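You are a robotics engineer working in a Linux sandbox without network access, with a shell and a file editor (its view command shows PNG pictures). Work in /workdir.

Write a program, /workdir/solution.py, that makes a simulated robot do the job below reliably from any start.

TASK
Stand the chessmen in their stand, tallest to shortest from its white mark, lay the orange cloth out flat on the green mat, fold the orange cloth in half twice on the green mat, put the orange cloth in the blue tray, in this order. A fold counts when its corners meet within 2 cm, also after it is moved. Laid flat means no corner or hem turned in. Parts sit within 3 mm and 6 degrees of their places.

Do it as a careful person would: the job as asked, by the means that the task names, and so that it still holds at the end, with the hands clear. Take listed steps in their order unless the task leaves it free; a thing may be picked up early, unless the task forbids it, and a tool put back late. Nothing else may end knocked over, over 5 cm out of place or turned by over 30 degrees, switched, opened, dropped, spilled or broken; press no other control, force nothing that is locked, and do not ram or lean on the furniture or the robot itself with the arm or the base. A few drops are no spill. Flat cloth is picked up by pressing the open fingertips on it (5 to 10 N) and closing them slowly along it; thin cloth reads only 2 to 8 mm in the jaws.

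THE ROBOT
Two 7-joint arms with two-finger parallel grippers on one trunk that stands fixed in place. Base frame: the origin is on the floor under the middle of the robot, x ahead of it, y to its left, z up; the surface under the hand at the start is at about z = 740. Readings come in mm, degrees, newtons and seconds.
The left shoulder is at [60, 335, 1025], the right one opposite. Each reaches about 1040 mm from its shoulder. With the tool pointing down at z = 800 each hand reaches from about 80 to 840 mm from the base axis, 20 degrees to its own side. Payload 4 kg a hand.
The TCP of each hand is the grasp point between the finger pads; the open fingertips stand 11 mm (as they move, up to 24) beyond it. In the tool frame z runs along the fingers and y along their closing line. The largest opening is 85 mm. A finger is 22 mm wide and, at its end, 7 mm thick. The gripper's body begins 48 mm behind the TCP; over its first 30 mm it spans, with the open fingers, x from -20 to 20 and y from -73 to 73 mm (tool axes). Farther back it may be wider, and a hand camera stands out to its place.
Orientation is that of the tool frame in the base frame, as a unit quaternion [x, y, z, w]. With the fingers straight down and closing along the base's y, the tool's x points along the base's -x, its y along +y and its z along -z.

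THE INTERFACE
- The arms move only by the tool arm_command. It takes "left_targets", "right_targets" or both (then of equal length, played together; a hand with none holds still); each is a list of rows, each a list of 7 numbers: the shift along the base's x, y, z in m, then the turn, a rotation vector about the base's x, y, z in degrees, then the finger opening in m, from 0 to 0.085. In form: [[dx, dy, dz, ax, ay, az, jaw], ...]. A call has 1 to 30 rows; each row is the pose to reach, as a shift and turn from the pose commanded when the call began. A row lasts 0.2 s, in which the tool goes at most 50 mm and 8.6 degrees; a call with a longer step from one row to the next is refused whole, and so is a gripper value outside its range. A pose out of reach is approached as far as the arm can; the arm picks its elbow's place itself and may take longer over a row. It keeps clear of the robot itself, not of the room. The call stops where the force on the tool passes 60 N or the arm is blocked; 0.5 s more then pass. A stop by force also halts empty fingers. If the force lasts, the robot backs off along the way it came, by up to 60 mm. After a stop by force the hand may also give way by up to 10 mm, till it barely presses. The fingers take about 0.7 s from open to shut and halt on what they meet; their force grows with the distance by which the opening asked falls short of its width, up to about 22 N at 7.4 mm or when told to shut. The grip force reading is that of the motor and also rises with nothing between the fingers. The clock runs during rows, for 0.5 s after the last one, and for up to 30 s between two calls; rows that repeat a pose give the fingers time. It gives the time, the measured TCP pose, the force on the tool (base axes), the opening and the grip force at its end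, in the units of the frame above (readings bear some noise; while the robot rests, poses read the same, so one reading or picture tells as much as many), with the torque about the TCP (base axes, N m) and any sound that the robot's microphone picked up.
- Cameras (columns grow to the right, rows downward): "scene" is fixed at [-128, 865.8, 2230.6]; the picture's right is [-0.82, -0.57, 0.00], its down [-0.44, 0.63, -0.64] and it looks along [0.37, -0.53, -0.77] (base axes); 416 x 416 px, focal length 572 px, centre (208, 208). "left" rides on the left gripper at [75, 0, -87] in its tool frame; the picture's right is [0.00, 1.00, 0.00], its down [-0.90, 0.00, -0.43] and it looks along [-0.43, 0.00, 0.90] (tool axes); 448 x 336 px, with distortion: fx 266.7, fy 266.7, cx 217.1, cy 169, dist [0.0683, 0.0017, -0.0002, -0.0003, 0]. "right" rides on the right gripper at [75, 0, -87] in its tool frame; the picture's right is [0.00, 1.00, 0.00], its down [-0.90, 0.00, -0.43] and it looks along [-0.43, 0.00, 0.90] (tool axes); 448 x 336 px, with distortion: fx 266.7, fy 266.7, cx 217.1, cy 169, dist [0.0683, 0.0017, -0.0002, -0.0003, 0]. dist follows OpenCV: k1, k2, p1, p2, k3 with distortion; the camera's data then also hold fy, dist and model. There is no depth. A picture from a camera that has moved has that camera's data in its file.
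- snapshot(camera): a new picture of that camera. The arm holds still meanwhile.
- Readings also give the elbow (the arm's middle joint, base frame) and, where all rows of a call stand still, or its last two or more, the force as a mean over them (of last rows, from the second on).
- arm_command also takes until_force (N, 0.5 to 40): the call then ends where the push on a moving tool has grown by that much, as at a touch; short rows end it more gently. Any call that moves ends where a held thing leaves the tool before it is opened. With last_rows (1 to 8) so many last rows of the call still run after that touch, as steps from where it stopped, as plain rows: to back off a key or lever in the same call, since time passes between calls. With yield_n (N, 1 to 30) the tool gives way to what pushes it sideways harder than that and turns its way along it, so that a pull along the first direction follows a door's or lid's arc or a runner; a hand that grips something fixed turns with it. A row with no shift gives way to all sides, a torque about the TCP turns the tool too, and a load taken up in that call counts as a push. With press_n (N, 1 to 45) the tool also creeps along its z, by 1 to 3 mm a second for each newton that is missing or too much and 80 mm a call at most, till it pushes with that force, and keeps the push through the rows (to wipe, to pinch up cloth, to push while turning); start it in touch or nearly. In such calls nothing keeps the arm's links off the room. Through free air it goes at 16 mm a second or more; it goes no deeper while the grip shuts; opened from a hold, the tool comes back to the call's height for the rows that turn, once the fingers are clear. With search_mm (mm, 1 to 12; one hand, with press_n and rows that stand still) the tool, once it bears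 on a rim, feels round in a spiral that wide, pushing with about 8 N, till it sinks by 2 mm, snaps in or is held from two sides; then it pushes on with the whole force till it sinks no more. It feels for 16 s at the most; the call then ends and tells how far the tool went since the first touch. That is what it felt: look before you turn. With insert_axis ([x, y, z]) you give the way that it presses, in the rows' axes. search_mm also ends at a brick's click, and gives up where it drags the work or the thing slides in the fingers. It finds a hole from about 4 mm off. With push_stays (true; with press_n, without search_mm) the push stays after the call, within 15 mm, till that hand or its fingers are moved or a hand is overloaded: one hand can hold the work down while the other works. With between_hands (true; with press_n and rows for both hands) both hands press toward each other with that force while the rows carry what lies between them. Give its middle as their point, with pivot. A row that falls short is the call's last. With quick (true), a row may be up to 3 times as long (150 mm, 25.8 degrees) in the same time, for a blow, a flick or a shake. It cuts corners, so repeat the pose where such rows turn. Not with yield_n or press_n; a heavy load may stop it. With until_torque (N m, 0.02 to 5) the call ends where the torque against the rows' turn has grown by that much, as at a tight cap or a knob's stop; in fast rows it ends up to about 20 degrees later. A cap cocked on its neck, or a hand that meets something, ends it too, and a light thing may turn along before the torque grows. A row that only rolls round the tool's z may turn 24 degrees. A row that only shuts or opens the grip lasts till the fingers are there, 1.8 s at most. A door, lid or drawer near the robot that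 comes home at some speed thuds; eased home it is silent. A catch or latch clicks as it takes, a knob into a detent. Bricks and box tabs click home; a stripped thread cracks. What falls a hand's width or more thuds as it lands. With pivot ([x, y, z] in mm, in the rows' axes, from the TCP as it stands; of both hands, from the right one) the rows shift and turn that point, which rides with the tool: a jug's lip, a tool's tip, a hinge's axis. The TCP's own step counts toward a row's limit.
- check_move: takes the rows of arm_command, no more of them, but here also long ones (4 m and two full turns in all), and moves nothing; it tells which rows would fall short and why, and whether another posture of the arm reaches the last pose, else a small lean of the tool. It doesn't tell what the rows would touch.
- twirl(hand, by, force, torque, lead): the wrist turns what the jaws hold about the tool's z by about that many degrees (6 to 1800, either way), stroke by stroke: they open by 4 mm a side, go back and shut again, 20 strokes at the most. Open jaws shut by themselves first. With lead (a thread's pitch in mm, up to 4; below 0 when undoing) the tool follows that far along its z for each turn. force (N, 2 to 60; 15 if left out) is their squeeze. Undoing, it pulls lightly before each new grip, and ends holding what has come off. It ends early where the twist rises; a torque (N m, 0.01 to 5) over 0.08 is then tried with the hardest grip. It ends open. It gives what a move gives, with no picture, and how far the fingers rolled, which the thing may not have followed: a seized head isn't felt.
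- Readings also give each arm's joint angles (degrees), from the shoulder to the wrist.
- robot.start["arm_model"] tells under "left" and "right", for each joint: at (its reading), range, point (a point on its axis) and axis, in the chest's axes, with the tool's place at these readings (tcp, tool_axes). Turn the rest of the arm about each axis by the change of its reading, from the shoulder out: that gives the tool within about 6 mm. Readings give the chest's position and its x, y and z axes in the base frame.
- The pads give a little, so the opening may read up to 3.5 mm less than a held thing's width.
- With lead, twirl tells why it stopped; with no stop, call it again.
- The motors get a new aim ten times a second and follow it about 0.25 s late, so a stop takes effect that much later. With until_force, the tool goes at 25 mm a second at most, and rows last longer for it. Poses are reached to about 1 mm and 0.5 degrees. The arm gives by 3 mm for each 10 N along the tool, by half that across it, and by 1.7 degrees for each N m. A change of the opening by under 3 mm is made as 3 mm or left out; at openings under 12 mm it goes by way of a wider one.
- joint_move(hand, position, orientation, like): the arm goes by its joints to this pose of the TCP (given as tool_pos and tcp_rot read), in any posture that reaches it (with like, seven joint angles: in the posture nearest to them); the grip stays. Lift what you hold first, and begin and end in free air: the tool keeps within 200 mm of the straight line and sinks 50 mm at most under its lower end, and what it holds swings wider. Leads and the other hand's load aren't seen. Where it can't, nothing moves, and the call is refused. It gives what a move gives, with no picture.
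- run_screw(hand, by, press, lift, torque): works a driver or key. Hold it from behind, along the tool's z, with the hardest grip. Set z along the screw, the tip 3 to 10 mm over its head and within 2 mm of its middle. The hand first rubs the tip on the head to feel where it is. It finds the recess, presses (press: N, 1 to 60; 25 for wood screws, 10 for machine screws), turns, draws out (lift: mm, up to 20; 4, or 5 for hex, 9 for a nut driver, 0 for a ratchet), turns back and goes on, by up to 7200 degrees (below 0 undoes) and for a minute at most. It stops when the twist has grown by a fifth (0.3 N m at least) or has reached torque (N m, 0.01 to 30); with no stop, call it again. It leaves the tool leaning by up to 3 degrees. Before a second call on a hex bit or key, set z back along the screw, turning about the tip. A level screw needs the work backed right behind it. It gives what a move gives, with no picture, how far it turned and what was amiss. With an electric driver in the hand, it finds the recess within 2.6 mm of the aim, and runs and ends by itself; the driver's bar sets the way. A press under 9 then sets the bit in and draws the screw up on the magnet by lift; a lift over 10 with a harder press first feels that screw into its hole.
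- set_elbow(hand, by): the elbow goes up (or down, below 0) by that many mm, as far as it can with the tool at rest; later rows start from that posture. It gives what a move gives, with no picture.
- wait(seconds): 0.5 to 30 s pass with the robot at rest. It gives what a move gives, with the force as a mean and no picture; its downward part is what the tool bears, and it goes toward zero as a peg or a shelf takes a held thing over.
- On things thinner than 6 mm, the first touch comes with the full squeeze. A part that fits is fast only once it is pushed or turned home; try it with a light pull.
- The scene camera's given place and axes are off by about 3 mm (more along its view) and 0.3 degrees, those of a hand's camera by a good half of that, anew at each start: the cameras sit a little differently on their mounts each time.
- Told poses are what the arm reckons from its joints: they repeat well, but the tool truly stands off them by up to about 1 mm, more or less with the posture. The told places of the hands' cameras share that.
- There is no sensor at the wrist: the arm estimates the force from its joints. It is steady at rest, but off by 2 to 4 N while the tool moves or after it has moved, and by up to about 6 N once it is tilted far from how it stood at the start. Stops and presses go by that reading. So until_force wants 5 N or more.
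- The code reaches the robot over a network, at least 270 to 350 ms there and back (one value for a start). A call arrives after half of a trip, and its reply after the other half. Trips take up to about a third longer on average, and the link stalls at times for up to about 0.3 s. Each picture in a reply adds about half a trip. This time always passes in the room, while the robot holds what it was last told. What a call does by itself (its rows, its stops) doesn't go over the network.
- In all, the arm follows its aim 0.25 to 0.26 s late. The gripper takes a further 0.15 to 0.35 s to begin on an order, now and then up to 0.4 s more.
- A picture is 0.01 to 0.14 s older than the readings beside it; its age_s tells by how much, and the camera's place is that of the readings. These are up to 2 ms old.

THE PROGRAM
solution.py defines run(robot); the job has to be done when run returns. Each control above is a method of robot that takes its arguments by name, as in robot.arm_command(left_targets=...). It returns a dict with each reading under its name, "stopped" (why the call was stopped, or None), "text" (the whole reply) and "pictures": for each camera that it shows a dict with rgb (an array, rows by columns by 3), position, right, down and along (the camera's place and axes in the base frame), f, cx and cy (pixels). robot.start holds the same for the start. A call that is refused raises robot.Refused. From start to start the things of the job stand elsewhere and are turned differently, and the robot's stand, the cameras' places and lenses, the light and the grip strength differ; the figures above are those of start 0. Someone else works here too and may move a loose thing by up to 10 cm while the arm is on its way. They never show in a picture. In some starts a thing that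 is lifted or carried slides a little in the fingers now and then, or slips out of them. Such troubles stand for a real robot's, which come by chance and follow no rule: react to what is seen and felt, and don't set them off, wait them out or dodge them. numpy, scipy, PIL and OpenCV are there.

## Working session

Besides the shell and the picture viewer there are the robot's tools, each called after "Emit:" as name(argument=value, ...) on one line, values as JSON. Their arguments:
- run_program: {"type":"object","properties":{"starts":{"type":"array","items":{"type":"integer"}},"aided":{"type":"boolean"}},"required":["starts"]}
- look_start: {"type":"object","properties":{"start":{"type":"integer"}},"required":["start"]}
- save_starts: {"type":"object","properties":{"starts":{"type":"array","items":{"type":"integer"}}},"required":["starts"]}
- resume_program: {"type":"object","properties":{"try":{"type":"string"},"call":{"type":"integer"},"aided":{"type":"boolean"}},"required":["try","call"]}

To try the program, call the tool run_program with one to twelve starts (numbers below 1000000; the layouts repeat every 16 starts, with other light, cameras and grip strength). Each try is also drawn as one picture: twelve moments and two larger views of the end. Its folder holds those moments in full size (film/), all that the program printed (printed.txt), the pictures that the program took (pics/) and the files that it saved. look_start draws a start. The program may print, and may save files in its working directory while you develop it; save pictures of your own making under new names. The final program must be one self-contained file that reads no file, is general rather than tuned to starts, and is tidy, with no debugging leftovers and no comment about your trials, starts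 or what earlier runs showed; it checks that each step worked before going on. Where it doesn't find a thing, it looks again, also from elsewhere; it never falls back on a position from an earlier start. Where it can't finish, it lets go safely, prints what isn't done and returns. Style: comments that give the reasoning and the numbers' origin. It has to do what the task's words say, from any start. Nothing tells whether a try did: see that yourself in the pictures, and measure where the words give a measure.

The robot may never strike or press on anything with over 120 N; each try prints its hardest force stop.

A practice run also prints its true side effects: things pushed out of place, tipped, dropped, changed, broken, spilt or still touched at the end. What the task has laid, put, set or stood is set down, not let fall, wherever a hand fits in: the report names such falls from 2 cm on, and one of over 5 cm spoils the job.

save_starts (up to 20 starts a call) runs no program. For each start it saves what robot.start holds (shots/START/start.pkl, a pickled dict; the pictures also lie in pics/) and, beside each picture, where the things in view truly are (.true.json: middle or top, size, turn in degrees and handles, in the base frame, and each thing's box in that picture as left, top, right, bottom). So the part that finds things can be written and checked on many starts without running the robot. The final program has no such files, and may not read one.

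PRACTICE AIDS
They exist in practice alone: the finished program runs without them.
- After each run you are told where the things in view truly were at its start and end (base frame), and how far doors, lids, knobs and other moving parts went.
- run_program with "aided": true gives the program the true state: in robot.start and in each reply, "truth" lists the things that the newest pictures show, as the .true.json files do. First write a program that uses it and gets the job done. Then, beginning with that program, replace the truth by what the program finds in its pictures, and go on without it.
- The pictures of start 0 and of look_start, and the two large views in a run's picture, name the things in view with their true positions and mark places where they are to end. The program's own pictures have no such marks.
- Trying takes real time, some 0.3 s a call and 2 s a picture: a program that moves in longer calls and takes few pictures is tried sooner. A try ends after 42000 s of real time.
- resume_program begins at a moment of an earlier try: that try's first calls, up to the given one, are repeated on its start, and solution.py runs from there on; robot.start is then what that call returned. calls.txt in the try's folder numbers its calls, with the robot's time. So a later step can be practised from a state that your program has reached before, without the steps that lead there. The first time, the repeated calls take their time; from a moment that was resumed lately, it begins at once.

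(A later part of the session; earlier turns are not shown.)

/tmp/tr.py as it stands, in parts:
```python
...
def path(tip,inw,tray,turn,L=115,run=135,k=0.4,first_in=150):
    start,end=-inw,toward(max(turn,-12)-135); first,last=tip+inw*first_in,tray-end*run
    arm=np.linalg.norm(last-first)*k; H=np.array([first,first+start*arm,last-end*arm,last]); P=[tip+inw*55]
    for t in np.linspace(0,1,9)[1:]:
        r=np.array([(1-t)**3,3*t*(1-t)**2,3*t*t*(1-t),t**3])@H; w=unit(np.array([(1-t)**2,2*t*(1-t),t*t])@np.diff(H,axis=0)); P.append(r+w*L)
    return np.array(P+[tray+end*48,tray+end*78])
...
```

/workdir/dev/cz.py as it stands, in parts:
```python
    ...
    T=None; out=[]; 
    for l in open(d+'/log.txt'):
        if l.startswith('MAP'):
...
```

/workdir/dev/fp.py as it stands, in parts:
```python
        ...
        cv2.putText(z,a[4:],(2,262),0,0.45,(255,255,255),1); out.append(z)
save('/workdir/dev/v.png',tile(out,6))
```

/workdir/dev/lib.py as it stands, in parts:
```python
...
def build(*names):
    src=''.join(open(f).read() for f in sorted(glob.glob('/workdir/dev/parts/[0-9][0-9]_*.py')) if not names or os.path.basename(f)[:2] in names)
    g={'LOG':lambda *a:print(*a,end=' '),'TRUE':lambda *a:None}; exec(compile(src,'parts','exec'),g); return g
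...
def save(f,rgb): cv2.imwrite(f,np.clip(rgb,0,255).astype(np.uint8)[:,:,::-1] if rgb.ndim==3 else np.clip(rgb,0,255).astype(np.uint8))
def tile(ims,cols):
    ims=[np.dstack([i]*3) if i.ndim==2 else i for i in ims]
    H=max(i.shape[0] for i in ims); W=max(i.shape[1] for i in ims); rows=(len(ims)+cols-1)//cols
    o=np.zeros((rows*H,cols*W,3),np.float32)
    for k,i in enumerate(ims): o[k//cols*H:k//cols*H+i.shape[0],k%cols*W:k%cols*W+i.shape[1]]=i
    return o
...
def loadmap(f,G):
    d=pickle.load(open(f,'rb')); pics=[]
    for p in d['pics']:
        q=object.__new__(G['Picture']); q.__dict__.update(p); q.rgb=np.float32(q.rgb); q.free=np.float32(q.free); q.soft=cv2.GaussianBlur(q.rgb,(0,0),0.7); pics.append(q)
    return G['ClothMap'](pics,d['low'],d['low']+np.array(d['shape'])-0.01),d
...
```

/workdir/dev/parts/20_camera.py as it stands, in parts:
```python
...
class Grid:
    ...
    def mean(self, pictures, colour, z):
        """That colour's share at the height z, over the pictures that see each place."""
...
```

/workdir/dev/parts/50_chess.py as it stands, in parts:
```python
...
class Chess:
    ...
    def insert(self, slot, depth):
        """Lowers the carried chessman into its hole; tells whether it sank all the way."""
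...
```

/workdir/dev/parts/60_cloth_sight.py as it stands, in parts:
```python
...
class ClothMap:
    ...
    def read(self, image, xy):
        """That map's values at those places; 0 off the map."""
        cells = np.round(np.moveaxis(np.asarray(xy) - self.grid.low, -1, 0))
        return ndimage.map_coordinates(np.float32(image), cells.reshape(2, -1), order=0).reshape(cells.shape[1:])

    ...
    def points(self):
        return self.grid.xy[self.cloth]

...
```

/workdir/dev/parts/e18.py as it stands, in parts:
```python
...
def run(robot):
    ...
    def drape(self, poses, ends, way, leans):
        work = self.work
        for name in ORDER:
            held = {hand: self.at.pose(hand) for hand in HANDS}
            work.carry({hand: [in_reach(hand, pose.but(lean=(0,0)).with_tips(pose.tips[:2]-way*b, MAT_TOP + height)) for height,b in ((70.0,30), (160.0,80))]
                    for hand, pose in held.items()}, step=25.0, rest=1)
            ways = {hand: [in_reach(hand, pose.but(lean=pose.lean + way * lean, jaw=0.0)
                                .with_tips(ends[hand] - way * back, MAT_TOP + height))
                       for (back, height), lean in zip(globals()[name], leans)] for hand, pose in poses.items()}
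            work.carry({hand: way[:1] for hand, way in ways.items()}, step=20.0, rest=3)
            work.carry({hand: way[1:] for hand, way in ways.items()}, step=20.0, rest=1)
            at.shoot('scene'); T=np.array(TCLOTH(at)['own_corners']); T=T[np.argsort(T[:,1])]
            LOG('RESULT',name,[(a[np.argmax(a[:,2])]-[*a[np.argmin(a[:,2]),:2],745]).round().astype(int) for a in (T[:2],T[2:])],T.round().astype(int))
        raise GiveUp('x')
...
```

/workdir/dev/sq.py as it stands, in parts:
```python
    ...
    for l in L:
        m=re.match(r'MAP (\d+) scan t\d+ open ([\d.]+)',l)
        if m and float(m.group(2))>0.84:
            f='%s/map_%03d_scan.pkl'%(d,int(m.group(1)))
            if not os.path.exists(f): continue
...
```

Emit:
run_program(starts=[128,129,130,131,132,133,134,135,137,138,141,143], aided=true)

```text
start 128: the program ran to its end; ended at 1256 s after 545 calls; force stops 0; side effects: none; picture: runs/125_start128/film.png
truly, at the start (base frame, mm): walnut display stand middle [554.0, 265.0, 750.0], turned -87.0 degrees; brass king middle [433.0, 175.0, 780.0], turned -81.0 degrees; brass queen middle [381.0, 147.0, 775.0], turned 129.0 degrees; brass bishop middle [622.0, 199.0, 770.0], turned -60.0 degrees; brass rook middle [492.0, 254.0, 765.0], turned 3.0 degrees; brass pawn middle [489.0, 160.0, 761.0], turned -56.0 degrees; brass pawn middle [449.0, 334.0, 761.0], turned 17.0 degrees; orange cloth middle [748.0, -396.0, 759.0], its own corners [[668.0, -360.0, 741.0], [669.0, -449.0, 754.0], [839.0, -385.0, 751.0], [753.0, -307.0, 746.0]], 31% lying open; green mat top [512.0, -80.0, 744.0], turned 90.0 degrees; blue tray top [483.0, -405.0, 744.0], turned 93.0 degrees; blue tray middle [483.0, -405.0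, 752.0], turned -87.0 degrees; chessmen leaflet middle [786.0, 220.0, 873.0], turned -90.0 degrees
truly, at the end (base frame, mm): walnut display stand middle [554.0, 265.0, 750.0], turned -87.0 degrees; brass king middle [433.0, 175.0, 780.0], turned -81.0 degrees; brass queen middle [381.0, 147.0, 775.0], turned 129.0 degrees; brass bishop middle [622.0, 199.0, 770.0], turned -60.0 degrees; brass rook middle [492.0, 254.0, 765.0], turned 3.0 degrees; brass pawn middle [489.0, 160.0, 761.0], turned -56.0 degrees; brass pawn middle [449.0, 334.0, 761.0], turned 17.0 degrees; orange cloth middle [480.0, -404.0, 748.0], its own corners [[401.0, -340.0, 745.0], [407.0, -336.0, 745.0], [407.0, -337.0, 747.0], [405.0, -358.0, 745.0]], 27% lying open; green mat top [512.0, -80.0, 744.0], turned 90.0 degrees; blue tray top [483.0, -405.0, 744.0], turned 93.0 degrees; blue tray middle [483.0, -405.0, 752.0], turned -87.0 degrees; red tape gun middle [408.0, 697.0, 769.0], turned 5.0 degrees
DONE

start 129: the program ran to its end; ended at 444 s after 191 calls; force stops 0; side effects: none; picture: runs/125_start129/film.png
truly, at the start (base frame, mm): walnut display stand middle [588.0, 250.0, 750.0], turned -93.0 degrees; brass king middle [432.0, 146.0, 780.0], turned -103.0 degrees; brass queen middle [446.0, 99.0, 775.0], turned 20.0 degrees; brass bishop middle [511.0, 252.0, 770.0], turned 147.0 degrees; brass rook middle [691.0, 120.0, 765.0], turned 0.0 degrees; brass pawn middle [395.0, 243.0, 761.0], turned -156.0 degrees; brass pawn middle [639.0, 93.0, 761.0], turned 7.0 degrees; orange cloth middle [746.0, -413.0, 760.0], its own corners [[632.0, -375.0, 763.0], [663.0, -449.0, 753.0], [861.0, -411.0, 741.0], [727.0, -330.0, 754.0]], 29% lying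 open; green mat top [562.0, -130.0, 744.0], turned 90.0 degrees; blue tray top [492.0, -479.0, 744.0], turned 97.0 degrees; red tape gun middle [458.0, 647.0, 769.0], turned 5.0 degrees; blue tray middle [492.0, -479.0, 752.0], turned -83.0 degrees; brown carton right wall middle [420.0, 875.0, 744.0], turned to 2.0 degrees (shut 90.0, open 0.0); brown carton right top flap middle [500.0, 875.0, 744.0], turned to -0.0 degrees (shut 90.0, open 0.0); brown carton right bottom flap middle [340.0, 875.0, 744.0], turned to -0.0 degrees (shut 90.0, open 0.0); brown carton back wall middle [420.0, 905.0, 751.0], turned to 178.0 degrees (shut 90.0, open 0.0)
truly, at the end (base frame, mm): walnut display stand middle [588.0, 250.0, 750.0], turned -93.0 degrees; brass king middle [432.0, 146.0, 780.0], turned -103.0 degrees; brass queen middle [446.0, 99.0, 775.0], turned 20.0 degrees; brass bishop middle [511.0, 252.0, 770.0], turned 147.0 degrees; brass rook middle [691.0, 120.0, 765.0], turned 0.0 degrees; brass pawn middle [395.0, 243.0, 761.0], turned -156.0 degrees; brass pawn middle [639.0, 93.0, 761.0], turned 7.0 degrees; orange cloth middle [489.0, -475.0, 748.0], its own corners [[413.0, -423.0, 745.0], [412.0, -412.0, 745.0], [409.0, -410.0, 747.0], [413.0, -424.0, 756.0]], 27% lying open; green mat top [562.0, -130.0, 744.0], turned 90.0 degrees; blue tray top [492.0, -479.0, 744.0], turned 97.0 degrees; blue tray middle [492.0, -479.0, 752.0], turned -83.0 degrees
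truly, parts that move: brown carton right wall turns from 90 (shut) to 0 (open) degrees: 2 at the start, 2 to 2 on the way, 2 at the end; brown carton right top flap turns from 90 (shut) to 0 (open) degrees: -0 at the start, -0 to -0 on the way, -0 at the end; brown carton right bottom flap turns from 90 (shut) to 0 (open) degrees: -0 at the start, -0 to -0 on the way, -0 at the end; brown carton back wall turns from 90 (shut) to 0 (open) degrees: 178 at the start, 178 to 178 on the way, 178 at the end
DONE

start 130: the program ran to its end; ended at 1315 s after 554 calls; force stops 0; side effects: none; picture: runs/125_start130/film.png
truly, at the start (base frame, mm): walnut display stand middle [564.0, 392.0, 750.0], turned -107.0 degrees; brass king middle [429.0, 331.0, 780.0], turned -112.0 degrees; brass queen middle [379.0, 227.0, 775.0], turned -27.0 degrees; brass bishop middle [470.0, 264.0, 770.0], turned 26.0 degrees; brass rook middle [381.0, 335.0, 765.0], turned -32.0 degrees; brass pawn middle [333.0, 231.0, 761.0], turned 56.0 degrees; brass pawn middle [425.0, 479.0, 761.0], turned -101.0 degrees; orange cloth middle [726.0, -320.0, 758.0], its own corners [[649.0, -271.0, 743.0], [640.0, -360.0, 753.0], [825.0, -323.0, 743.0], [736.0, -219.0, 743.0]], 32% lying open; green mat top [512.0, 20.0, 744.0], turned 90.0 degrees; blue tray top [431.0, -339.0, 744.0], turned 94.0 degrees; blue tray middle [431.0, -339.0, 752.0], turned -86.0 degrees; chessmen leaflet middle [786.0, 320.0, 873.0], turned -90.0 degrees
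truly, at the end (base frame, mm): walnut display stand middle [564.0, 392.0, 750.0], turned -107.0 degrees; brass king middle [429.0, 331.0, 780.0], turned -112.0 degrees; brass queen middle [379.0, 227.0, 775.0], turned -27.0 degrees; brass bishop middle [470.0, 264.0, 770.0], turned 26.0 degrees; brass rook middle [381.0, 335.0, 765.0], turned -32.0 degrees; brass pawn middle [333.0, 231.0, 761.0], turned 56.0 degrees; brass pawn middle [425.0, 479.0, 761.0], turned -101.0 degrees; orange cloth middle [542.0, 34.0, 753.0], its own corners [[371.0, 122.0, 752.0], [536.0, 70.0, 747.0], [668.0, -136.0, 756.0], [529.0, 59.0, 746.0]], 34% lying open; green mat top [512.0, 20.0, 744.0], turned 90.0 degrees; blue tray top [431.0, -339.0, 744.0], turned 94.0 degrees; blue tray middle [431.0, -339.0, 752.0], turned -86.0 degrees
time

start 131: the program ran to its end; ended at 1345 s after 530 calls; force stops 0; side effects: none; picture: runs/125_start131/film.png
truly, at the start (base frame, mm): walnut display stand middle [556.0, 436.0, 750.0], turned 88.0 degrees; brass king middle [423.0, 389.0, 780.0], turned -68.0 degrees; brass queen middle [491.0, 298.0, 775.0], turned -144.0 degrees; brass bishop middle [433.0, 323.0, 770.0], turned 145.0 degrees; brass rook middle [494.0, 459.0, 765.0], turned 119.0 degrees; brass pawn middle [385.0, 316.0, 761.0], turned -42.0 degrees; brass pawn middle [375.0, 395.0, 761.0], turned 166.0 degrees; orange cloth middle [663.0, -273.0, 756.0], its own corners [[614.0, -178.0, 756.0], [564.0, -277.0, 741.0], [772.0, -310.0, 741.0], [747.0, -177.0, 741.0]], 38% lying open; green mat top [462.0, 70.0, 744.0], turned 90.0 degrees; blue tray top [413.0, -266.0, 744.0], turned 76.0 degrees; blue tray middle [413.0, -266.0, 752.0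], turned -104.0 degrees; chessmen leaflet middle [736.0, 370.0, 873.0], turned -90.0 degrees
truly, at the end (base frame, mm): walnut display stand middle [556.0, 436.0, 750.0], turned 88.0 degrees; brass king middle [423.0, 389.0, 780.0], turned -68.0 degrees; brass queen middle [491.0, 298.0, 775.0], turned -144.0 degrees; brass bishop middle [433.0, 323.0, 770.0], turned 145.0 degrees; brass rook middle [494.0, 459.0, 765.0], turned 119.0 degrees; brass pawn middle [385.0, 316.0, 761.0], turned -42.0 degrees; brass pawn middle [375.0, 395.0, 761.0], turned 166.0 degrees; orange cloth middle [463.0, 61.0, 746.0], its own corners [[607.0, 204.0, 748.0], [315.0, 205.0, 755.0], [323.0, -73.0, 769.0], [607.0, -90.0, 749.0]], 96% lying open; green mat top [462.0, 70.0, 744.0], turned 90.0 degrees; blue tray top [413.0, -266.0, 744.0], turned 76.0 degrees; blue tray middle [413.0, -266.0, 752.0], turned -104.0 degrees; chessmen leaflet middle [736.0, 370.0, 873.0], turned -90.0 degrees
time

start 132: the program ran to its end; ended at 456 s after 195 calls; force stops 0; side effects: none; picture: runs/125_start132/film.png
truly, at the start (base frame, mm): walnut display stand middle [528.0, 311.0, 750.0], turned -90.0 degrees; brass king middle [463.0, 319.0, 780.0], turned -123.0 degrees; brass queen middle [442.0, 188.0, 775.0], turned 179.0 degrees; brass bishop middle [415.0, 465.0, 770.0], turned 173.0 degrees; brass rook middle [634.0, 236.0, 765.0], turned 156.0 degrees; brass pawn middle [340.0, 376.0, 761.0], turned -86.0 degrees; brass pawn middle [399.0, 210.0, 761.0], turned 177.0 degrees; orange cloth middle [715.0, -356.0, 758.0], its own corners [[630.0, -298.0, 755.0], [624.0, -395.0, 753.0], [807.0, -354.0, 741.0], [764.0, -252.0, 741.0]], 32%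 lying open; green mat top [512.0, -30.0, 744.0], turned 90.0 degrees; blue tray top [466.0, -359.0, 744.0], turned 103.0 degrees; blue tray middle [466.0, -359.0, 752.0], turned -77.0 degrees; chessmen leaflet middle [786.0, 270.0, 873.0], turned -90.0 degrees
truly, at the end (base frame, mm): walnut display stand middle [528.0, 311.0, 750.0], turned -90.0 degrees; brass queen middle [442.0, 188.0, 775.0], turned 179.0 degrees; brass bishop middle [415.0, 465.0, 770.0], turned 173.0 degrees; brass rook middle [634.0, 236.0, 765.0], turned 156.0 degrees; brass pawn middle [340.0, 376.0, 761.0], turned -86.0 degrees; brass pawn middle [399.0, 210.0, 761.0], turned 177.0 degrees; orange cloth middle [463.0, -358.0, 748.0], its own corners [[377.0, -305.0, 748.0], [377.0, -306.0, 746.0], [380.0, -303.0, 745.0], [387.0, -319.0, 745.0]], 27% lying open; blue tray top [466.0, -359.0, 744.0], turned 103.0 degrees; blue tray middle [466.0, -359.0, 752.0], turned -77.0 degrees; red tape gun middle [408.0, 747.0, 769.0], turned 5.0 degrees
DONE

start 133: the program ran to its end; ended at 1308 s after 575 calls; force stops 0; side effects: polishing cloth is still touched; picture: runs/125_start133/film.png
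truly, at the start (base frame, mm): walnut display stand middle [575.0, 412.0, 750.0], turned 126.0 degrees; brass king middle [404.0, 340.0, 780.0], turned -64.0 degrees; brass queen middle [375.0, 219.0, 775.0], turned -119.0 degrees; brass bishop middle [447.0, 363.0, 770.0], turned 130.0 degrees; brass rook middle [355.0, 346.0, 765.0], turned -19.0 degrees; brass pawn middle [415.0, 408.0, 761.0], turned -140.0 degrees; brass pawn middle [352.0, 430.0, 761.0], turned 103.0 degrees; orange cloth middle [680.0, -332.0, 759.0], its own corners [[620.0, -261.0, 742.0], [585.0, -353.0, 752.0], [784.0, -364.0, 741.0], [721.0, -239.0, 741.0]], 33% lying open; green mat top [512.0, 20.0, 744.0], turned 90.0 degrees; blue tray top [443.0, -307.0, 744.0], turned 103.0 degrees; blue tray middle [443.0, -307.0, 752.0], turned -77.0 degrees; chessmen leaflet middle [786.0, 320.0, 873.0], turned -90.0 degrees
truly, at the end (base frame, mm): walnut display stand middle [575.0, 412.0, 750.0], turned 126.0 degrees; brass king middle [404.0, 340.0, 780.0], turned -64.0 degrees; brass queen middle [411.0, 192.0, 752.0], turned -151.0 degrees; brass bishop middle [447.0, 363.0, 770.0], turned 130.0 degrees; brass rook middle [355.0, 346.0, 765.0], turned -19.0 degrees; brass pawn middle [415.0, 408.0, 761.0], turned -140.0 degrees; brass pawn middle [352.0, 430.0, 761.0], turned 103.0 degrees; orange cloth middle [400.0, -392.0, 859.0], its own corners [[347.0, -399.0, 787.0], [382.0, -422.0, 1047.0], [359.0, -455.0, 773.0], [519.0, -302.0, 745.0]], 26% lying open; green mat top [512.0, 20.0, 744.0], turned 90.0 degrees; blue tray top [443.0, -307.0, 744.0], turned 103.0 degrees; blue tray middle [443.0, -307.0, 752.0], turned -77.0 degrees
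time

start 134: the program ran to its end; ended at 1328 s after 545 calls; force stops 0; side effects: none; picture: runs/125_start134/film.png
truly, at the start (base frame, mm): walnut display stand middle [638.0, 326.0, 750.0], turned -91.0 degrees; brass king middle [523.0, 222.0, 780.0], turned -88.0 degrees; brass queen middle [444.0, 397.0, 775.0], turned 146.0 degrees; brass bishop middle [724.0, 190.0, 770.0], turned -25.0 degrees; brass rook middle [546.0, 325.0, 765.0], turned 95.0 degrees; brass pawn middle [461.0, 261.0, 761.0], turned 45.0 degrees; brass pawn middle [699.0, 392.0, 761.0], turned -19.0 degrees; orange cloth middle [808.0, -363.0, 758.0], its own corners [[738.0, -312.0, 744.0], [715.0, -395.0, 756.0], [905.0, -367.0, 742.0], [885.0, -251.0, 741.0]], 34% lying open; green mat top [612.0, -30.0, 744.0], turned 90.0 degrees; blue tray top [559.0, -392.0, 744.0], turned 71.0 degrees; blue tray middle [559.0, -392.0, 752.0], turned -109.0 degrees
truly, at the end (base frame, mm): walnut display stand middle [638.0, 326.0, 750.0], turned -91.0 degrees; brass king middle [523.0, 222.0, 780.0], turned -88.0 degrees; brass queen middle [444.0, 397.0, 775.0], turned 146.0 degrees; brass bishop middle [724.0, 190.0, 770.0], turned -25.0 degrees; brass rook middle [546.0, 325.0, 765.0], turned 95.0 degrees; brass pawn middle [461.0, 261.0, 761.0], turned 45.0 degrees; brass pawn middle [699.0, 392.0, 761.0], turned -19.0 degrees; orange cloth middle [625.0, -57.0, 747.0], its own corners [[758.0, 98.0, 745.0], [469.0, 59.0, 763.0], [514.0, -229.0, 743.0], [749.0, -145.0, 776.0]], 91% lying open; green mat top [612.0, -30.0, 744.0], turned 90.0 degrees; blue tray top [559.0, -392.0, 744.0], turned 71.0 degrees; blue tray middle [559.0, -392.0, 752.0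], turned -109.0 degrees
time

start 135: the program ran to its end; ended at 479 s after 208 calls; force stops 0; side effects: none; picture: runs/125_start135/film.png
truly, at the start (base frame, mm): walnut display stand middle [632.0, 274.0, 750.0], turned 83.0 degrees; brass king middle [460.0, 176.0, 780.0], turned -68.0 degrees; brass queen middle [511.0, 408.0, 775.0], turned -110.0 degrees; brass bishop middle [389.0, 122.0, 770.0], turned -43.0 degrees; brass rook middle [338.0, 299.0, 765.0], turned 0.0 degrees; brass pawn middle [520.0, 131.0, 761.0], turned -165.0 degrees; brass pawn middle [480.0, 282.0, 761.0], turned 21.0 degrees; orange cloth middle [754.0, -445.0, 756.0], its own corners [[665.0, -385.0, 741.0], [659.0, -484.0, 741.0], [867.0, -455.0, 741.0], [746.0, -359.0, 742.0]], 35% lying open; green mat top [512.0, -80.0, 744.0], turned 90.0 degrees; blue tray top [448.0, -380.0, 744.0], turned 88.0 degrees; chessmen leaflet middle [786.0, 220.0, 873.0], turned -90.0 degrees; blue tray middle [448.0, -380.0, 752.0], turned -92.0 degrees
truly, at the end (base frame, mm): walnut display stand middle [632.0, 274.0, 750.0], turned 83.0 degrees; brass king middle [460.0, 176.0, 780.0], turned -68.0 degrees; brass queen middle [511.0, 408.0, 775.0], turned -110.0 degrees; brass bishop middle [389.0, 122.0, 770.0], turned -43.0 degrees; brass rook middle [338.0, 299.0, 765.0], turned 0.0 degrees; brass pawn middle [520.0, 131.0, 761.0], turned -165.0 degrees; brass pawn middle [480.0, 282.0, 761.0], turned 21.0 degrees; orange cloth middle [443.0, -381.0, 748.0], its own corners [[377.0, -313.0, 745.0], [372.0, -312.0, 749.0], [370.0, -313.0, 751.0], [375.0, -323.0, 745.0]], 27% lying open; green mat top [512.0, -80.0, 744.0], turned 90.0 degrees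; blue tray top [448.0, -380.0, 744.0], turned 88.0 degrees; blue tray middle [448.0, -380.0, 752.0], turned -92.0 degrees
DONE

start 137: the program ran to its end; ended at 1352 s after 577 calls; force stops 0; side effects: none; picture: runs/125_start137/film.png
truly, at the start (base frame, mm): walnut display stand middle [566.0, 415.0, 750.0], turned -94.0 degrees; brass king middle [338.0, 311.0, 780.0], turned -101.0 degrees; brass queen middle [385.0, 500.0, 775.0], turned 99.0 degrees; brass bishop middle [388.0, 269.0, 770.0], turned -131.0 degrees; brass rook middle [436.0, 280.0, 765.0], turned 137.0 degrees; brass pawn middle [430.0, 342.0, 761.0], turned -76.0 degrees; brass pawn middle [488.0, 267.0, 761.0], turned -26.0 degrees; orange cloth middle [705.0, -274.0, 758.0], its own corners [[673.0, -188.0, 741.0], [610.0, -253.0, 754.0], [790.0, -328.0, 741.0], [776.0, -210.0, 745.0]], 29% lying open; green mat top [512.0, 70.0, 744.0], turned 90.0 degrees; blue tray top [437.0, -260.0, 744.0], turned 95.0 degrees; blue tray middle [437.0, -260.0, 752.0], turned -85.0 degrees; chessmen leaflet middle [786.0, 370.0, 873.0], turned -90.0 degrees
truly, at the end (base frame, mm): walnut display stand middle [566.0, 415.0, 750.0], turned -94.0 degrees; brass king middle [338.0, 311.0, 780.0], turned -101.0 degrees; brass queen middle [385.0, 500.0, 775.0], turned 99.0 degrees; brass bishop middle [388.0, 269.0, 770.0], turned -131.0 degrees; brass rook middle [436.0, 280.0, 765.0], turned 137.0 degrees; brass pawn middle [430.0, 342.0, 761.0], turned -76.0 degrees; brass pawn middle [488.0, 267.0, 761.0], turned -26.0 degrees; orange cloth middle [434.0, -255.0, 748.0], its own corners [[359.0, -200.0, 745.0], [367.0, -206.0, 774.0], [355.0, -191.0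, 753.0], [362.0, -190.0, 750.0]], 27% lying open; green mat top [512.0, 70.0, 744.0], turned 90.0 degrees; blue tray top [437.0, -260.0, 744.0], turned 95.0 degrees; blue tray middle [437.0, -260.0, 752.0], turned -85.0 degrees
time

start 138: the program ran to its end; ended at 1068 s after 459 calls; force stops 0; side effects: none; picture: runs/125_start138/film.png
truly, at the start (base frame, mm): walnut display stand middle [637.0, 287.0, 750.0], turned -81.0 degrees; brass king middle [475.0, 137.0, 780.0], turned -68.0 degrees; brass queen middle [476.0, 380.0, 775.0], turned 122.0 degrees; brass bishop middle [550.0, 230.0, 770.0], turned -24.0 degrees; brass rook middle [550.0, 143.0, 765.0], turned 138.0 degrees; brass pawn middle [481.0, 196.0, 761.0], turned 138.0 degrees; brass pawn middle [460.0, 331.0, 761.0], turned -12.0 degrees; orange cloth middle [835.0, -335.0, 758.0], its own corners [[755.0, -291.0, 749.0], [752.0, -386.0, 751.0], [935.0, -331.0, 741.0], [875.0, -206.0, 741.0]], 35% lying open; green mat top [612.0, -80.0, 744.0], turned 90.0 degrees; blue tray top [556.0, -390.0, 744.0], turned 85.0 degrees; blue tray middle [556.0, -390.0, 752.0], turned -95.0 degrees
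truly, at the end (base frame, mm): walnut display stand middle [637.0, 287.0, 750.0], turned -81.0 degrees; brass king middle [475.0, 137.0, 780.0], turned -68.0 degrees; brass queen middle [476.0, 380.0, 775.0], turned 122.0 degrees; brass rook middle [550.0, 143.0, 765.0], turned 138.0 degrees; brass pawn middle [481.0, 196.0, 761.0], turned 138.0 degrees; brass pawn middle [460.0, 331.0, 761.0], turned -12.0 degrees; orange cloth middle [552.0, -390.0, 748.0], its own corners [[487.0, -318.0, 752.0], [486.0, -315.0, 748.0], [487.0, -317.0, 746.0], [491.0, -320.0, 745.0]], 27% lying open; blue tray top [556.0, -390.0, 744.0], turned 85.0 degrees; blue tray middle [556.0, -390.0, 752.0], turned -95.0 degrees
DONE

start 141: the program ran to its end; ended at 1193 s after 494 calls; force stops 0; side effects: none; picture: runs/125_start141/film.png
truly, at the start (base frame, mm): walnut display stand middle [526.0, 282.0, 750.0], turned -90.0 degrees; brass king middle [452.0, 253.0, 780.0], turned -95.0 degrees; brass queen middle [369.0, 173.0, 775.0], turned -166.0 degrees; brass bishop middle [319.0, 184.0, 770.0], turned 99.0 degrees; brass rook middle [377.0, 296.0, 765.0], turned 82.0 degrees; brass pawn middle [384.0, 125.0, 761.0], turned -10.0 degrees; brass pawn middle [346.0, 224.0, 761.0], turned -69.0 degrees; orange cloth middle [657.0, -364.0, 759.0], its own corners [[540.0, -345.0, 741.0], [588.0, -419.0, 755.0], [703.0, -331.0, 770.0], [669.0, -264.0, 748.0]], 26% lying open; green mat top [462.0, -80.0, 744.0], turned 90.0 degrees; blue tray top [425.0, -435.0, 744.0], turned 82.0 degrees; blue tray middle [425.0, -435.0, 752.0], turned -98.0 degrees; chessmen leaflet middle [736.0, 220.0, 873.0], turned -90.0 degrees
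truly, at the end (base frame, mm): walnut display stand middle [526.0, 282.0, 750.0], turned -90.0 degrees; brass king middle [452.0, 253.0, 780.0], turned -95.0 degrees; brass queen middle [369.0, 173.0, 775.0], turned -166.0 degrees; brass bishop middle [319.0, 184.0, 770.0], turned 99.0 degrees; brass rook middle [377.0, 296.0, 765.0], turned 82.0 degrees; brass pawn middle [384.0, 125.0, 761.0], turned -10.0 degrees; brass pawn middle [346.0, 224.0, 761.0], turned -69.0 degrees; orange cloth middle [427.0, -443.0, 748.0], its own corners [[369.0, -361.0, 749.0], [368.0, -370.0, 745.0], [371.0, -363.0, 745.0], [369.0, -362.0, 747.0]], 27% lying open; green mat top [462.0, -80.0, 744.0], turned 90.0 degrees; blue tray top [430.0, -441.0, 744.0], turned 78.0 degrees; blue tray middle [430.0, -441.0, 752.0], turned -102.0 degrees
DONE

start 143: the program ran to its end; ended at 759 s after 304 calls; force stops 0; side effects: none; picture: runs/125_start143/film.png
truly, at the start (base frame, mm): walnut display stand middle [581.0, 255.0, 750.0], turned -86.0 degrees; brass king middle [513.0, 174.0, 780.0], turned -118.0 degrees; brass queen middle [508.0, 242.0, 775.0], turned 51.0 degrees; brass bishop middle [392.0, 238.0, 770.0], turned 110.0 degrees; brass rook middle [653.0, 248.0, 765.0], turned -158.0 degrees; brass pawn middle [641.0, 90.0, 761.0], turned 85.0 degrees; brass pawn middle [410.0, 285.0, 761.0], turned 20.0 degrees; orange cloth middle [749.0, -473.0, 758.0], its own corners [[706.0, -395.0, 745.0], [662.0, -476.0, 758.0], [847.0, -508.0, 741.0], [745.0, -390.0, 753.0]], 28% lying open; green mat top [562.0, -130.0, 744.0], turned 90.0 degrees; blue tray top [511.0, -456.0, 744.0], turned 79.0 degrees; blue tray middle [511.0, -456.0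, 752.0], turned -101.0 degrees; red tape gun middle [458.0, 647.0, 769.0], turned 5.0 degrees; brown carton right wall middle [420.0, 875.0, 744.0], turned to 2.0 degrees (shut 90.0, open 0.0); brown carton right top flap middle [500.0, 875.0, 744.0], turned to -0.0 degrees (shut 90.0, open 0.0); brown carton right bottom flap middle [340.0, 875.0, 744.0], turned to -0.0 degrees (shut 90.0, open 0.0); brown carton back wall middle [420.0, 905.0, 751.0], turned to 178.0 degrees (shut 90.0, open 0.0)
truly, at the end (base frame, mm): walnut display stand middle [581.0, 255.0, 750.0], turned -86.0 degrees; brass king middle [513.0, 174.0, 780.0], turned -118.0 degrees; brass queen middle [508.0, 242.0, 775.0], turned 51.0 degrees; brass bishop middle [392.0, 238.0, 770.0], turned 110.0 degrees; brass rook middle [653.0, 248.0, 765.0], turned -158.0 degrees; brass pawn middle [641.0, 90.0, 761.0], turned 85.0 degrees; brass pawn middle [410.0, 285.0, 761.0], turned 20.0 degrees; orange cloth middle [501.0, -456.0, 749.0], its own corners [[450.0, -369.0, 747.0], [449.0, -375.0, 745.0], [442.0, -388.0, 745.0], [442.0, -387.0, 747.0]], 26% lying open; green mat top [562.0, -130.0, 744.0], turned 90.0 degrees; blue tray top [511.0, -456.0, 744.0], turned 79.0 degrees; blue tray middle [511.0, -456.0, 752.0], turned -101.0 degrees
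truly, parts that move: brown carton right wall turns from 90 (shut) to 0 (open) degrees: 2 at the start, 2 to 2 on the way, 2 at the end; brown carton right top flap turns from 90 (shut) to 0 (open) degrees: -0 at the start, -0 to -0 on the way, -0 at the end; brown carton right bottom flap turns from 90 (shut) to 0 (open) degrees: -0 at the start, -0 to -0 on the way, -0 at the end; brown carton back wall turns from 90 (shut) to 0 (open) degrees: 178 at the start, 178 to 178 on the way, 178 at the end
DONE
```

```bash
cd /workdir; sed -i 's/if dist\[k\]<48: tag+=/if dist[k]<(66 if len(hs)==2 else 48): tag+=/' dev/cz.py; python3 dev/cz.py runs/125_*; python3 dev/ear.py runs/125_*; python3 dev/sm.py runs/125_* | grep -o "^== [0-9_a-z]*\|F1 [-0-9, ]*\|F2 [-0-9, ]*\|TRAY [0-9]* [-0-9, ]*\|C w[0-9.]*\|FAILED.\{22\}" | grep -v "TRAY \[" | tr '\n' ' ' | sed 's/== /\n/g' | cut -c1-520
```

```text
125_start128 K3 L1L0 (0 2 0 1) s (0 2 0 1) FLAT nl2 || K3 d1 K0 L3L0 (0 4 1 0) L2L1 (8 2 1 10) L2L3 (0 0 0 0) s (0 0 0 0) L1L0 (4 17 0 3) s (2 15 0 3) FLAT nl2 ||
125_start129 K0 d3 L2L1 (0 5 0 8) s (0 1 0 6) FLAT nl3 ||
125_start130 K3 K3 d2 K1 K1 d0 d0 L3L2 (1 0 0 9) s (1 0 0 7) L1L2 (0 7 7 0) s (0 5 4 0) FLAT nl0 || K3 K0 K1 K0 K0 K2 d3 K2 K2 d1 K2 d1
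125_start131 K3 K3 d0 L1L0 d1 L2L3 (0 0 6 3) L0L3 (15 10 0 14) L2L3 (0 0 0 4) s (0 0 0 1) FLAT nl1 || K0 L3L0 K2 K2 d1 L0L3 (5 13 21 9) L0L1 (0 0 0 2) L0L3 (2 9 21 7) L0L1 (0 0 0 1) L2L1 (0 18 16 0) L0L1 (0 0 0 0) L0L3 (1 13 23 9) L0L1 (0 0 0 1) L0L3
125_start132 K3 K3 L0L2 (0 6 0 0) s (0 6 0 0) FLAT nl0 ||
125_start133 K3 d2 L2L0 (5 0 7 1) s (0 0 3 1) FLAT nl2 || K2 d1 K0 L3L0 K1 L2L1 L2L3 (10 6 0 0) s (6 7 1 0) L1L0 (0 0 0 18) s (0 0 0 21) L2L3 (2 5 0 0) s (2 8 0 0) FLAT nl1 || K1 K1
125_start134 K3 L2L0 L1L2 (0 11 6 9) s (0 6 0 7) FLAT nl0 || K3 d1 K2 K2 K2 d3 K2 K2 d3 K2 d3 K2 d3 L0L3
125_start135 K3 d2 L1L0 (0 0 3 0) s (0 0 2 0) FLAT nl2 ||
125_start137 K0 L1L0 L1L2 (8 20 0 11) s (4 14 0 11) FLAT nl0 || K0 d1 K3 K3 K3 K2 d3 L1L2 L1L0 (0 0 7 0) s (1 0 3 0) L2L3 (6 23 4 16) s (1 20 2 13) FLAT nl1 ||
125_start138 K3 d2 L1L2 (0 14 18 10) L0L3 (0 0 17 0) s (0 0 3 0) FLAT nl1 || K2 K2 L0L2 L3L0 L3L2 L1L2 (3 14 2 12) s (3 13 0 11) FLAT nl0 ||
125_start141 K1 K2 K2 d3 L0L3 (0 9 5 16) s (0 9 3 14) FLAT nl1 || K1 K2 L3L2 (1 7 8 31) L0L1 (2 5 2 0) L3L2 (0 5 2 23) s (0 3 3 17) FLAT nl0 ||
125_start143 K1 K3 L1L0 L1L2 (0 20 3 0) L3L2 (0 0 1 12) s (0 0 1 8) L0L1 (0 22 0 0) s (0 12 0 0) FLAT nl3 ||
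fresh 5 a38:14 a43:0 a44:2 a45:11 a46:5
K/d only 9 a39:16 a39:0^ a43:14 a44:9 a47:7 a47:20 a48:3 a49:22 a52:12
L before 2 a43:4^ a45:20

125_start128 F1 -1,0 -1,1  C w3.1 F2 16 0,0,0 0,13,3 -1,11,3 -6,-2,4  FAILED the packet isn't in t F1 1,1 -1,0  C w4.7 F2 17 0,0,0 -7,12,1 0,15,1 -9,1,4  TRAY 22 0,0,0 6,4,0 4,-18,0 6,3,2  
125_start129 F1 3,-2 2,-8  C w2.9 F2 12 0,0,0 1,9,1 -2,11,3 0,-1,11  TRAY 15 0,0,0 -1,11,0 -4,13,2 0,-1,11  
125_start130 F1 1,-2 1,-2  C w4.8 F2 23 0,0,0 -12,-4,2 2,13,2 0,16,4  FAILED the second fold isn't 
125_start131 F1 -1,-1 -2,-4  C w2.8 F2 21 0,0,0 1,18,0 -6,19,1 -12,2,3  FAILED the second fold isn't 
125_start132 F1 3,3 0,4  C w4.0 F2 15 0,0,0 -5,14,1 -10,10,2 -11,5,4  TRAY 17 0,0,0 -7,16,0 -10,13,1 -10,14,3  
125_start133 F1 0,-1 1,3  C w3.2 F2 11 0,0,0 -6,6,2 -4,-3,4 2,-2,9  FAILED the top layer's corne F1 -1,0 0,1  C w4.9 F2 26 0,0,0 6,11,0 -1,11,4 -10,-9,9  FAILED the second fold isn't 
125_start134 F1 -4,6 0,3  C w3.8 F2 16 0,0,0 0,13,1 -2,13,2 -8,-1,5  FAILED the packet isn't in t 
125_start135 F1 -3,1 -1,4  C w2.7 F2 13 0,0,0 -4,-12,0 -6,1,5 -8,-9,6  TRAY 11 0,0,0 -2,-10,0 -5,1,4 -7,0,6  
125_start137 F1 2,5 2,1  C w2.4 F2 15 0,0,0 -15,-2,1 -6,6,1 -10,-2,13  TRAY 49 0,0,0 23,32,0 22,36,2 -3,-6,9  FAILED the cloth doesn't lie F1 1,-1 3,-15  C w4.8 F2 16 0,0,0 8,12,4 1,13,7 11,0,28  TRAY 19 0,0,0 3,10,5 -4,9,8 8,-6,29 
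125_start138 F1 0,-4 -2,-6  C w2.8 F2 12 0,0,0 2,-7,0 -3,4,3 -1,0,5  TRAY 22 0,0,0 -3,-12,0 -2,4,3 -11,-16,4  FAILED the cloth doesn't lie F1 5,4 0,-1  C w4.4 F2 33 0,0,0 -23,23,0 -23,22,2 -20,18,7  TRAY 7 0,0,0 -4,3,1 -5,5,3 -4,2,7  
125_start141 F1 1,-6 -1,-7  C w5.1 F2 13 0,0,0 -1,6,6 -8,4,8 -7,-5,15  TRAY 20 0,0,0 3,7,6 -2,8,9 -5,-11,14  FAILED the cloth doesn't lie F1 0,2 0,1  C w5.7 F2 9 0,0,0 -2,8,1 -7,5,2 -3,6,5  TRAY 9 0,0,0 3,7,0 1,8,2 1,9,4  
125_start143 F1 -1,-2 -1,1  C w4.8 F2 17 0,0,0 7,11,2 -1,2,2 6,16,4  TRAY 21 0,0,0 -7,-13,0 1,6,2 -7,-12,2  
```

```bash
cd /workdir && cat > dev/pk.py <<'EOF'
import sys; sys.path.insert(0,'/workdir/dev')
from lib import *
# pk.py rundirs : crops of every packet map (on the mat and in the tray) with the true corners
G=build(); ims=[]
for d in sys.argv[1:]:
    L=open(d+'/log.txt').read().split('\n'); tag=None
    for l in L:
        m=re.match(r'(LET GO3|LET GO) .* max ([\d.]+)',l)
        if m and float(m.group(2))<100: tag=m.group(1)[-1]+' %.0f'%float(m.group(2))
        m=re.match(r'MAP (\d+) scan',l)
        if m and tag:
            cm,D=loadmap('%s/map_%03d_scan.pkl'%(d,int(m.group(1))),G); T=np.array(D['truth']['own_corners'])
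            c=np.round(cm.points.mean(0)-cm.grid.low).astype(int); a=np.pad(cm.rgb,((110,110),(110,110),(0,0)))[c[0]+10:c[0]+210,c[1]+10:c[1]+210]
            a=cv2.resize(a*1.25,None,fx=1.6,fy=1.6,interpolation=cv2.INTER_CUBIC)
            for k,t in enumerate(T[np.argsort(T[:,2])]):
                q=(t[:2]-cm.grid.low-c+100)*1.6; cv2.circle(a,(int(q[1]),int(q[0])),2,[(0,0,0),(0,255,0),(0,255,255),(255,255,255)][k],-1)
            cv2.putText(a,'%s:%s %s top%.0f'%(d[-3:],m.group(1),tag,D['truth']['top_z']-745),(3,312),0,0.55,(255,255,0),1); ims.append(a); tag=None
save('dev/v.png',tile(ims,6))
EOF
python3 dev/pk.py runs/125_start1{28,30,31,33,34,37,38,41,43}
```

```text
(no output)
```

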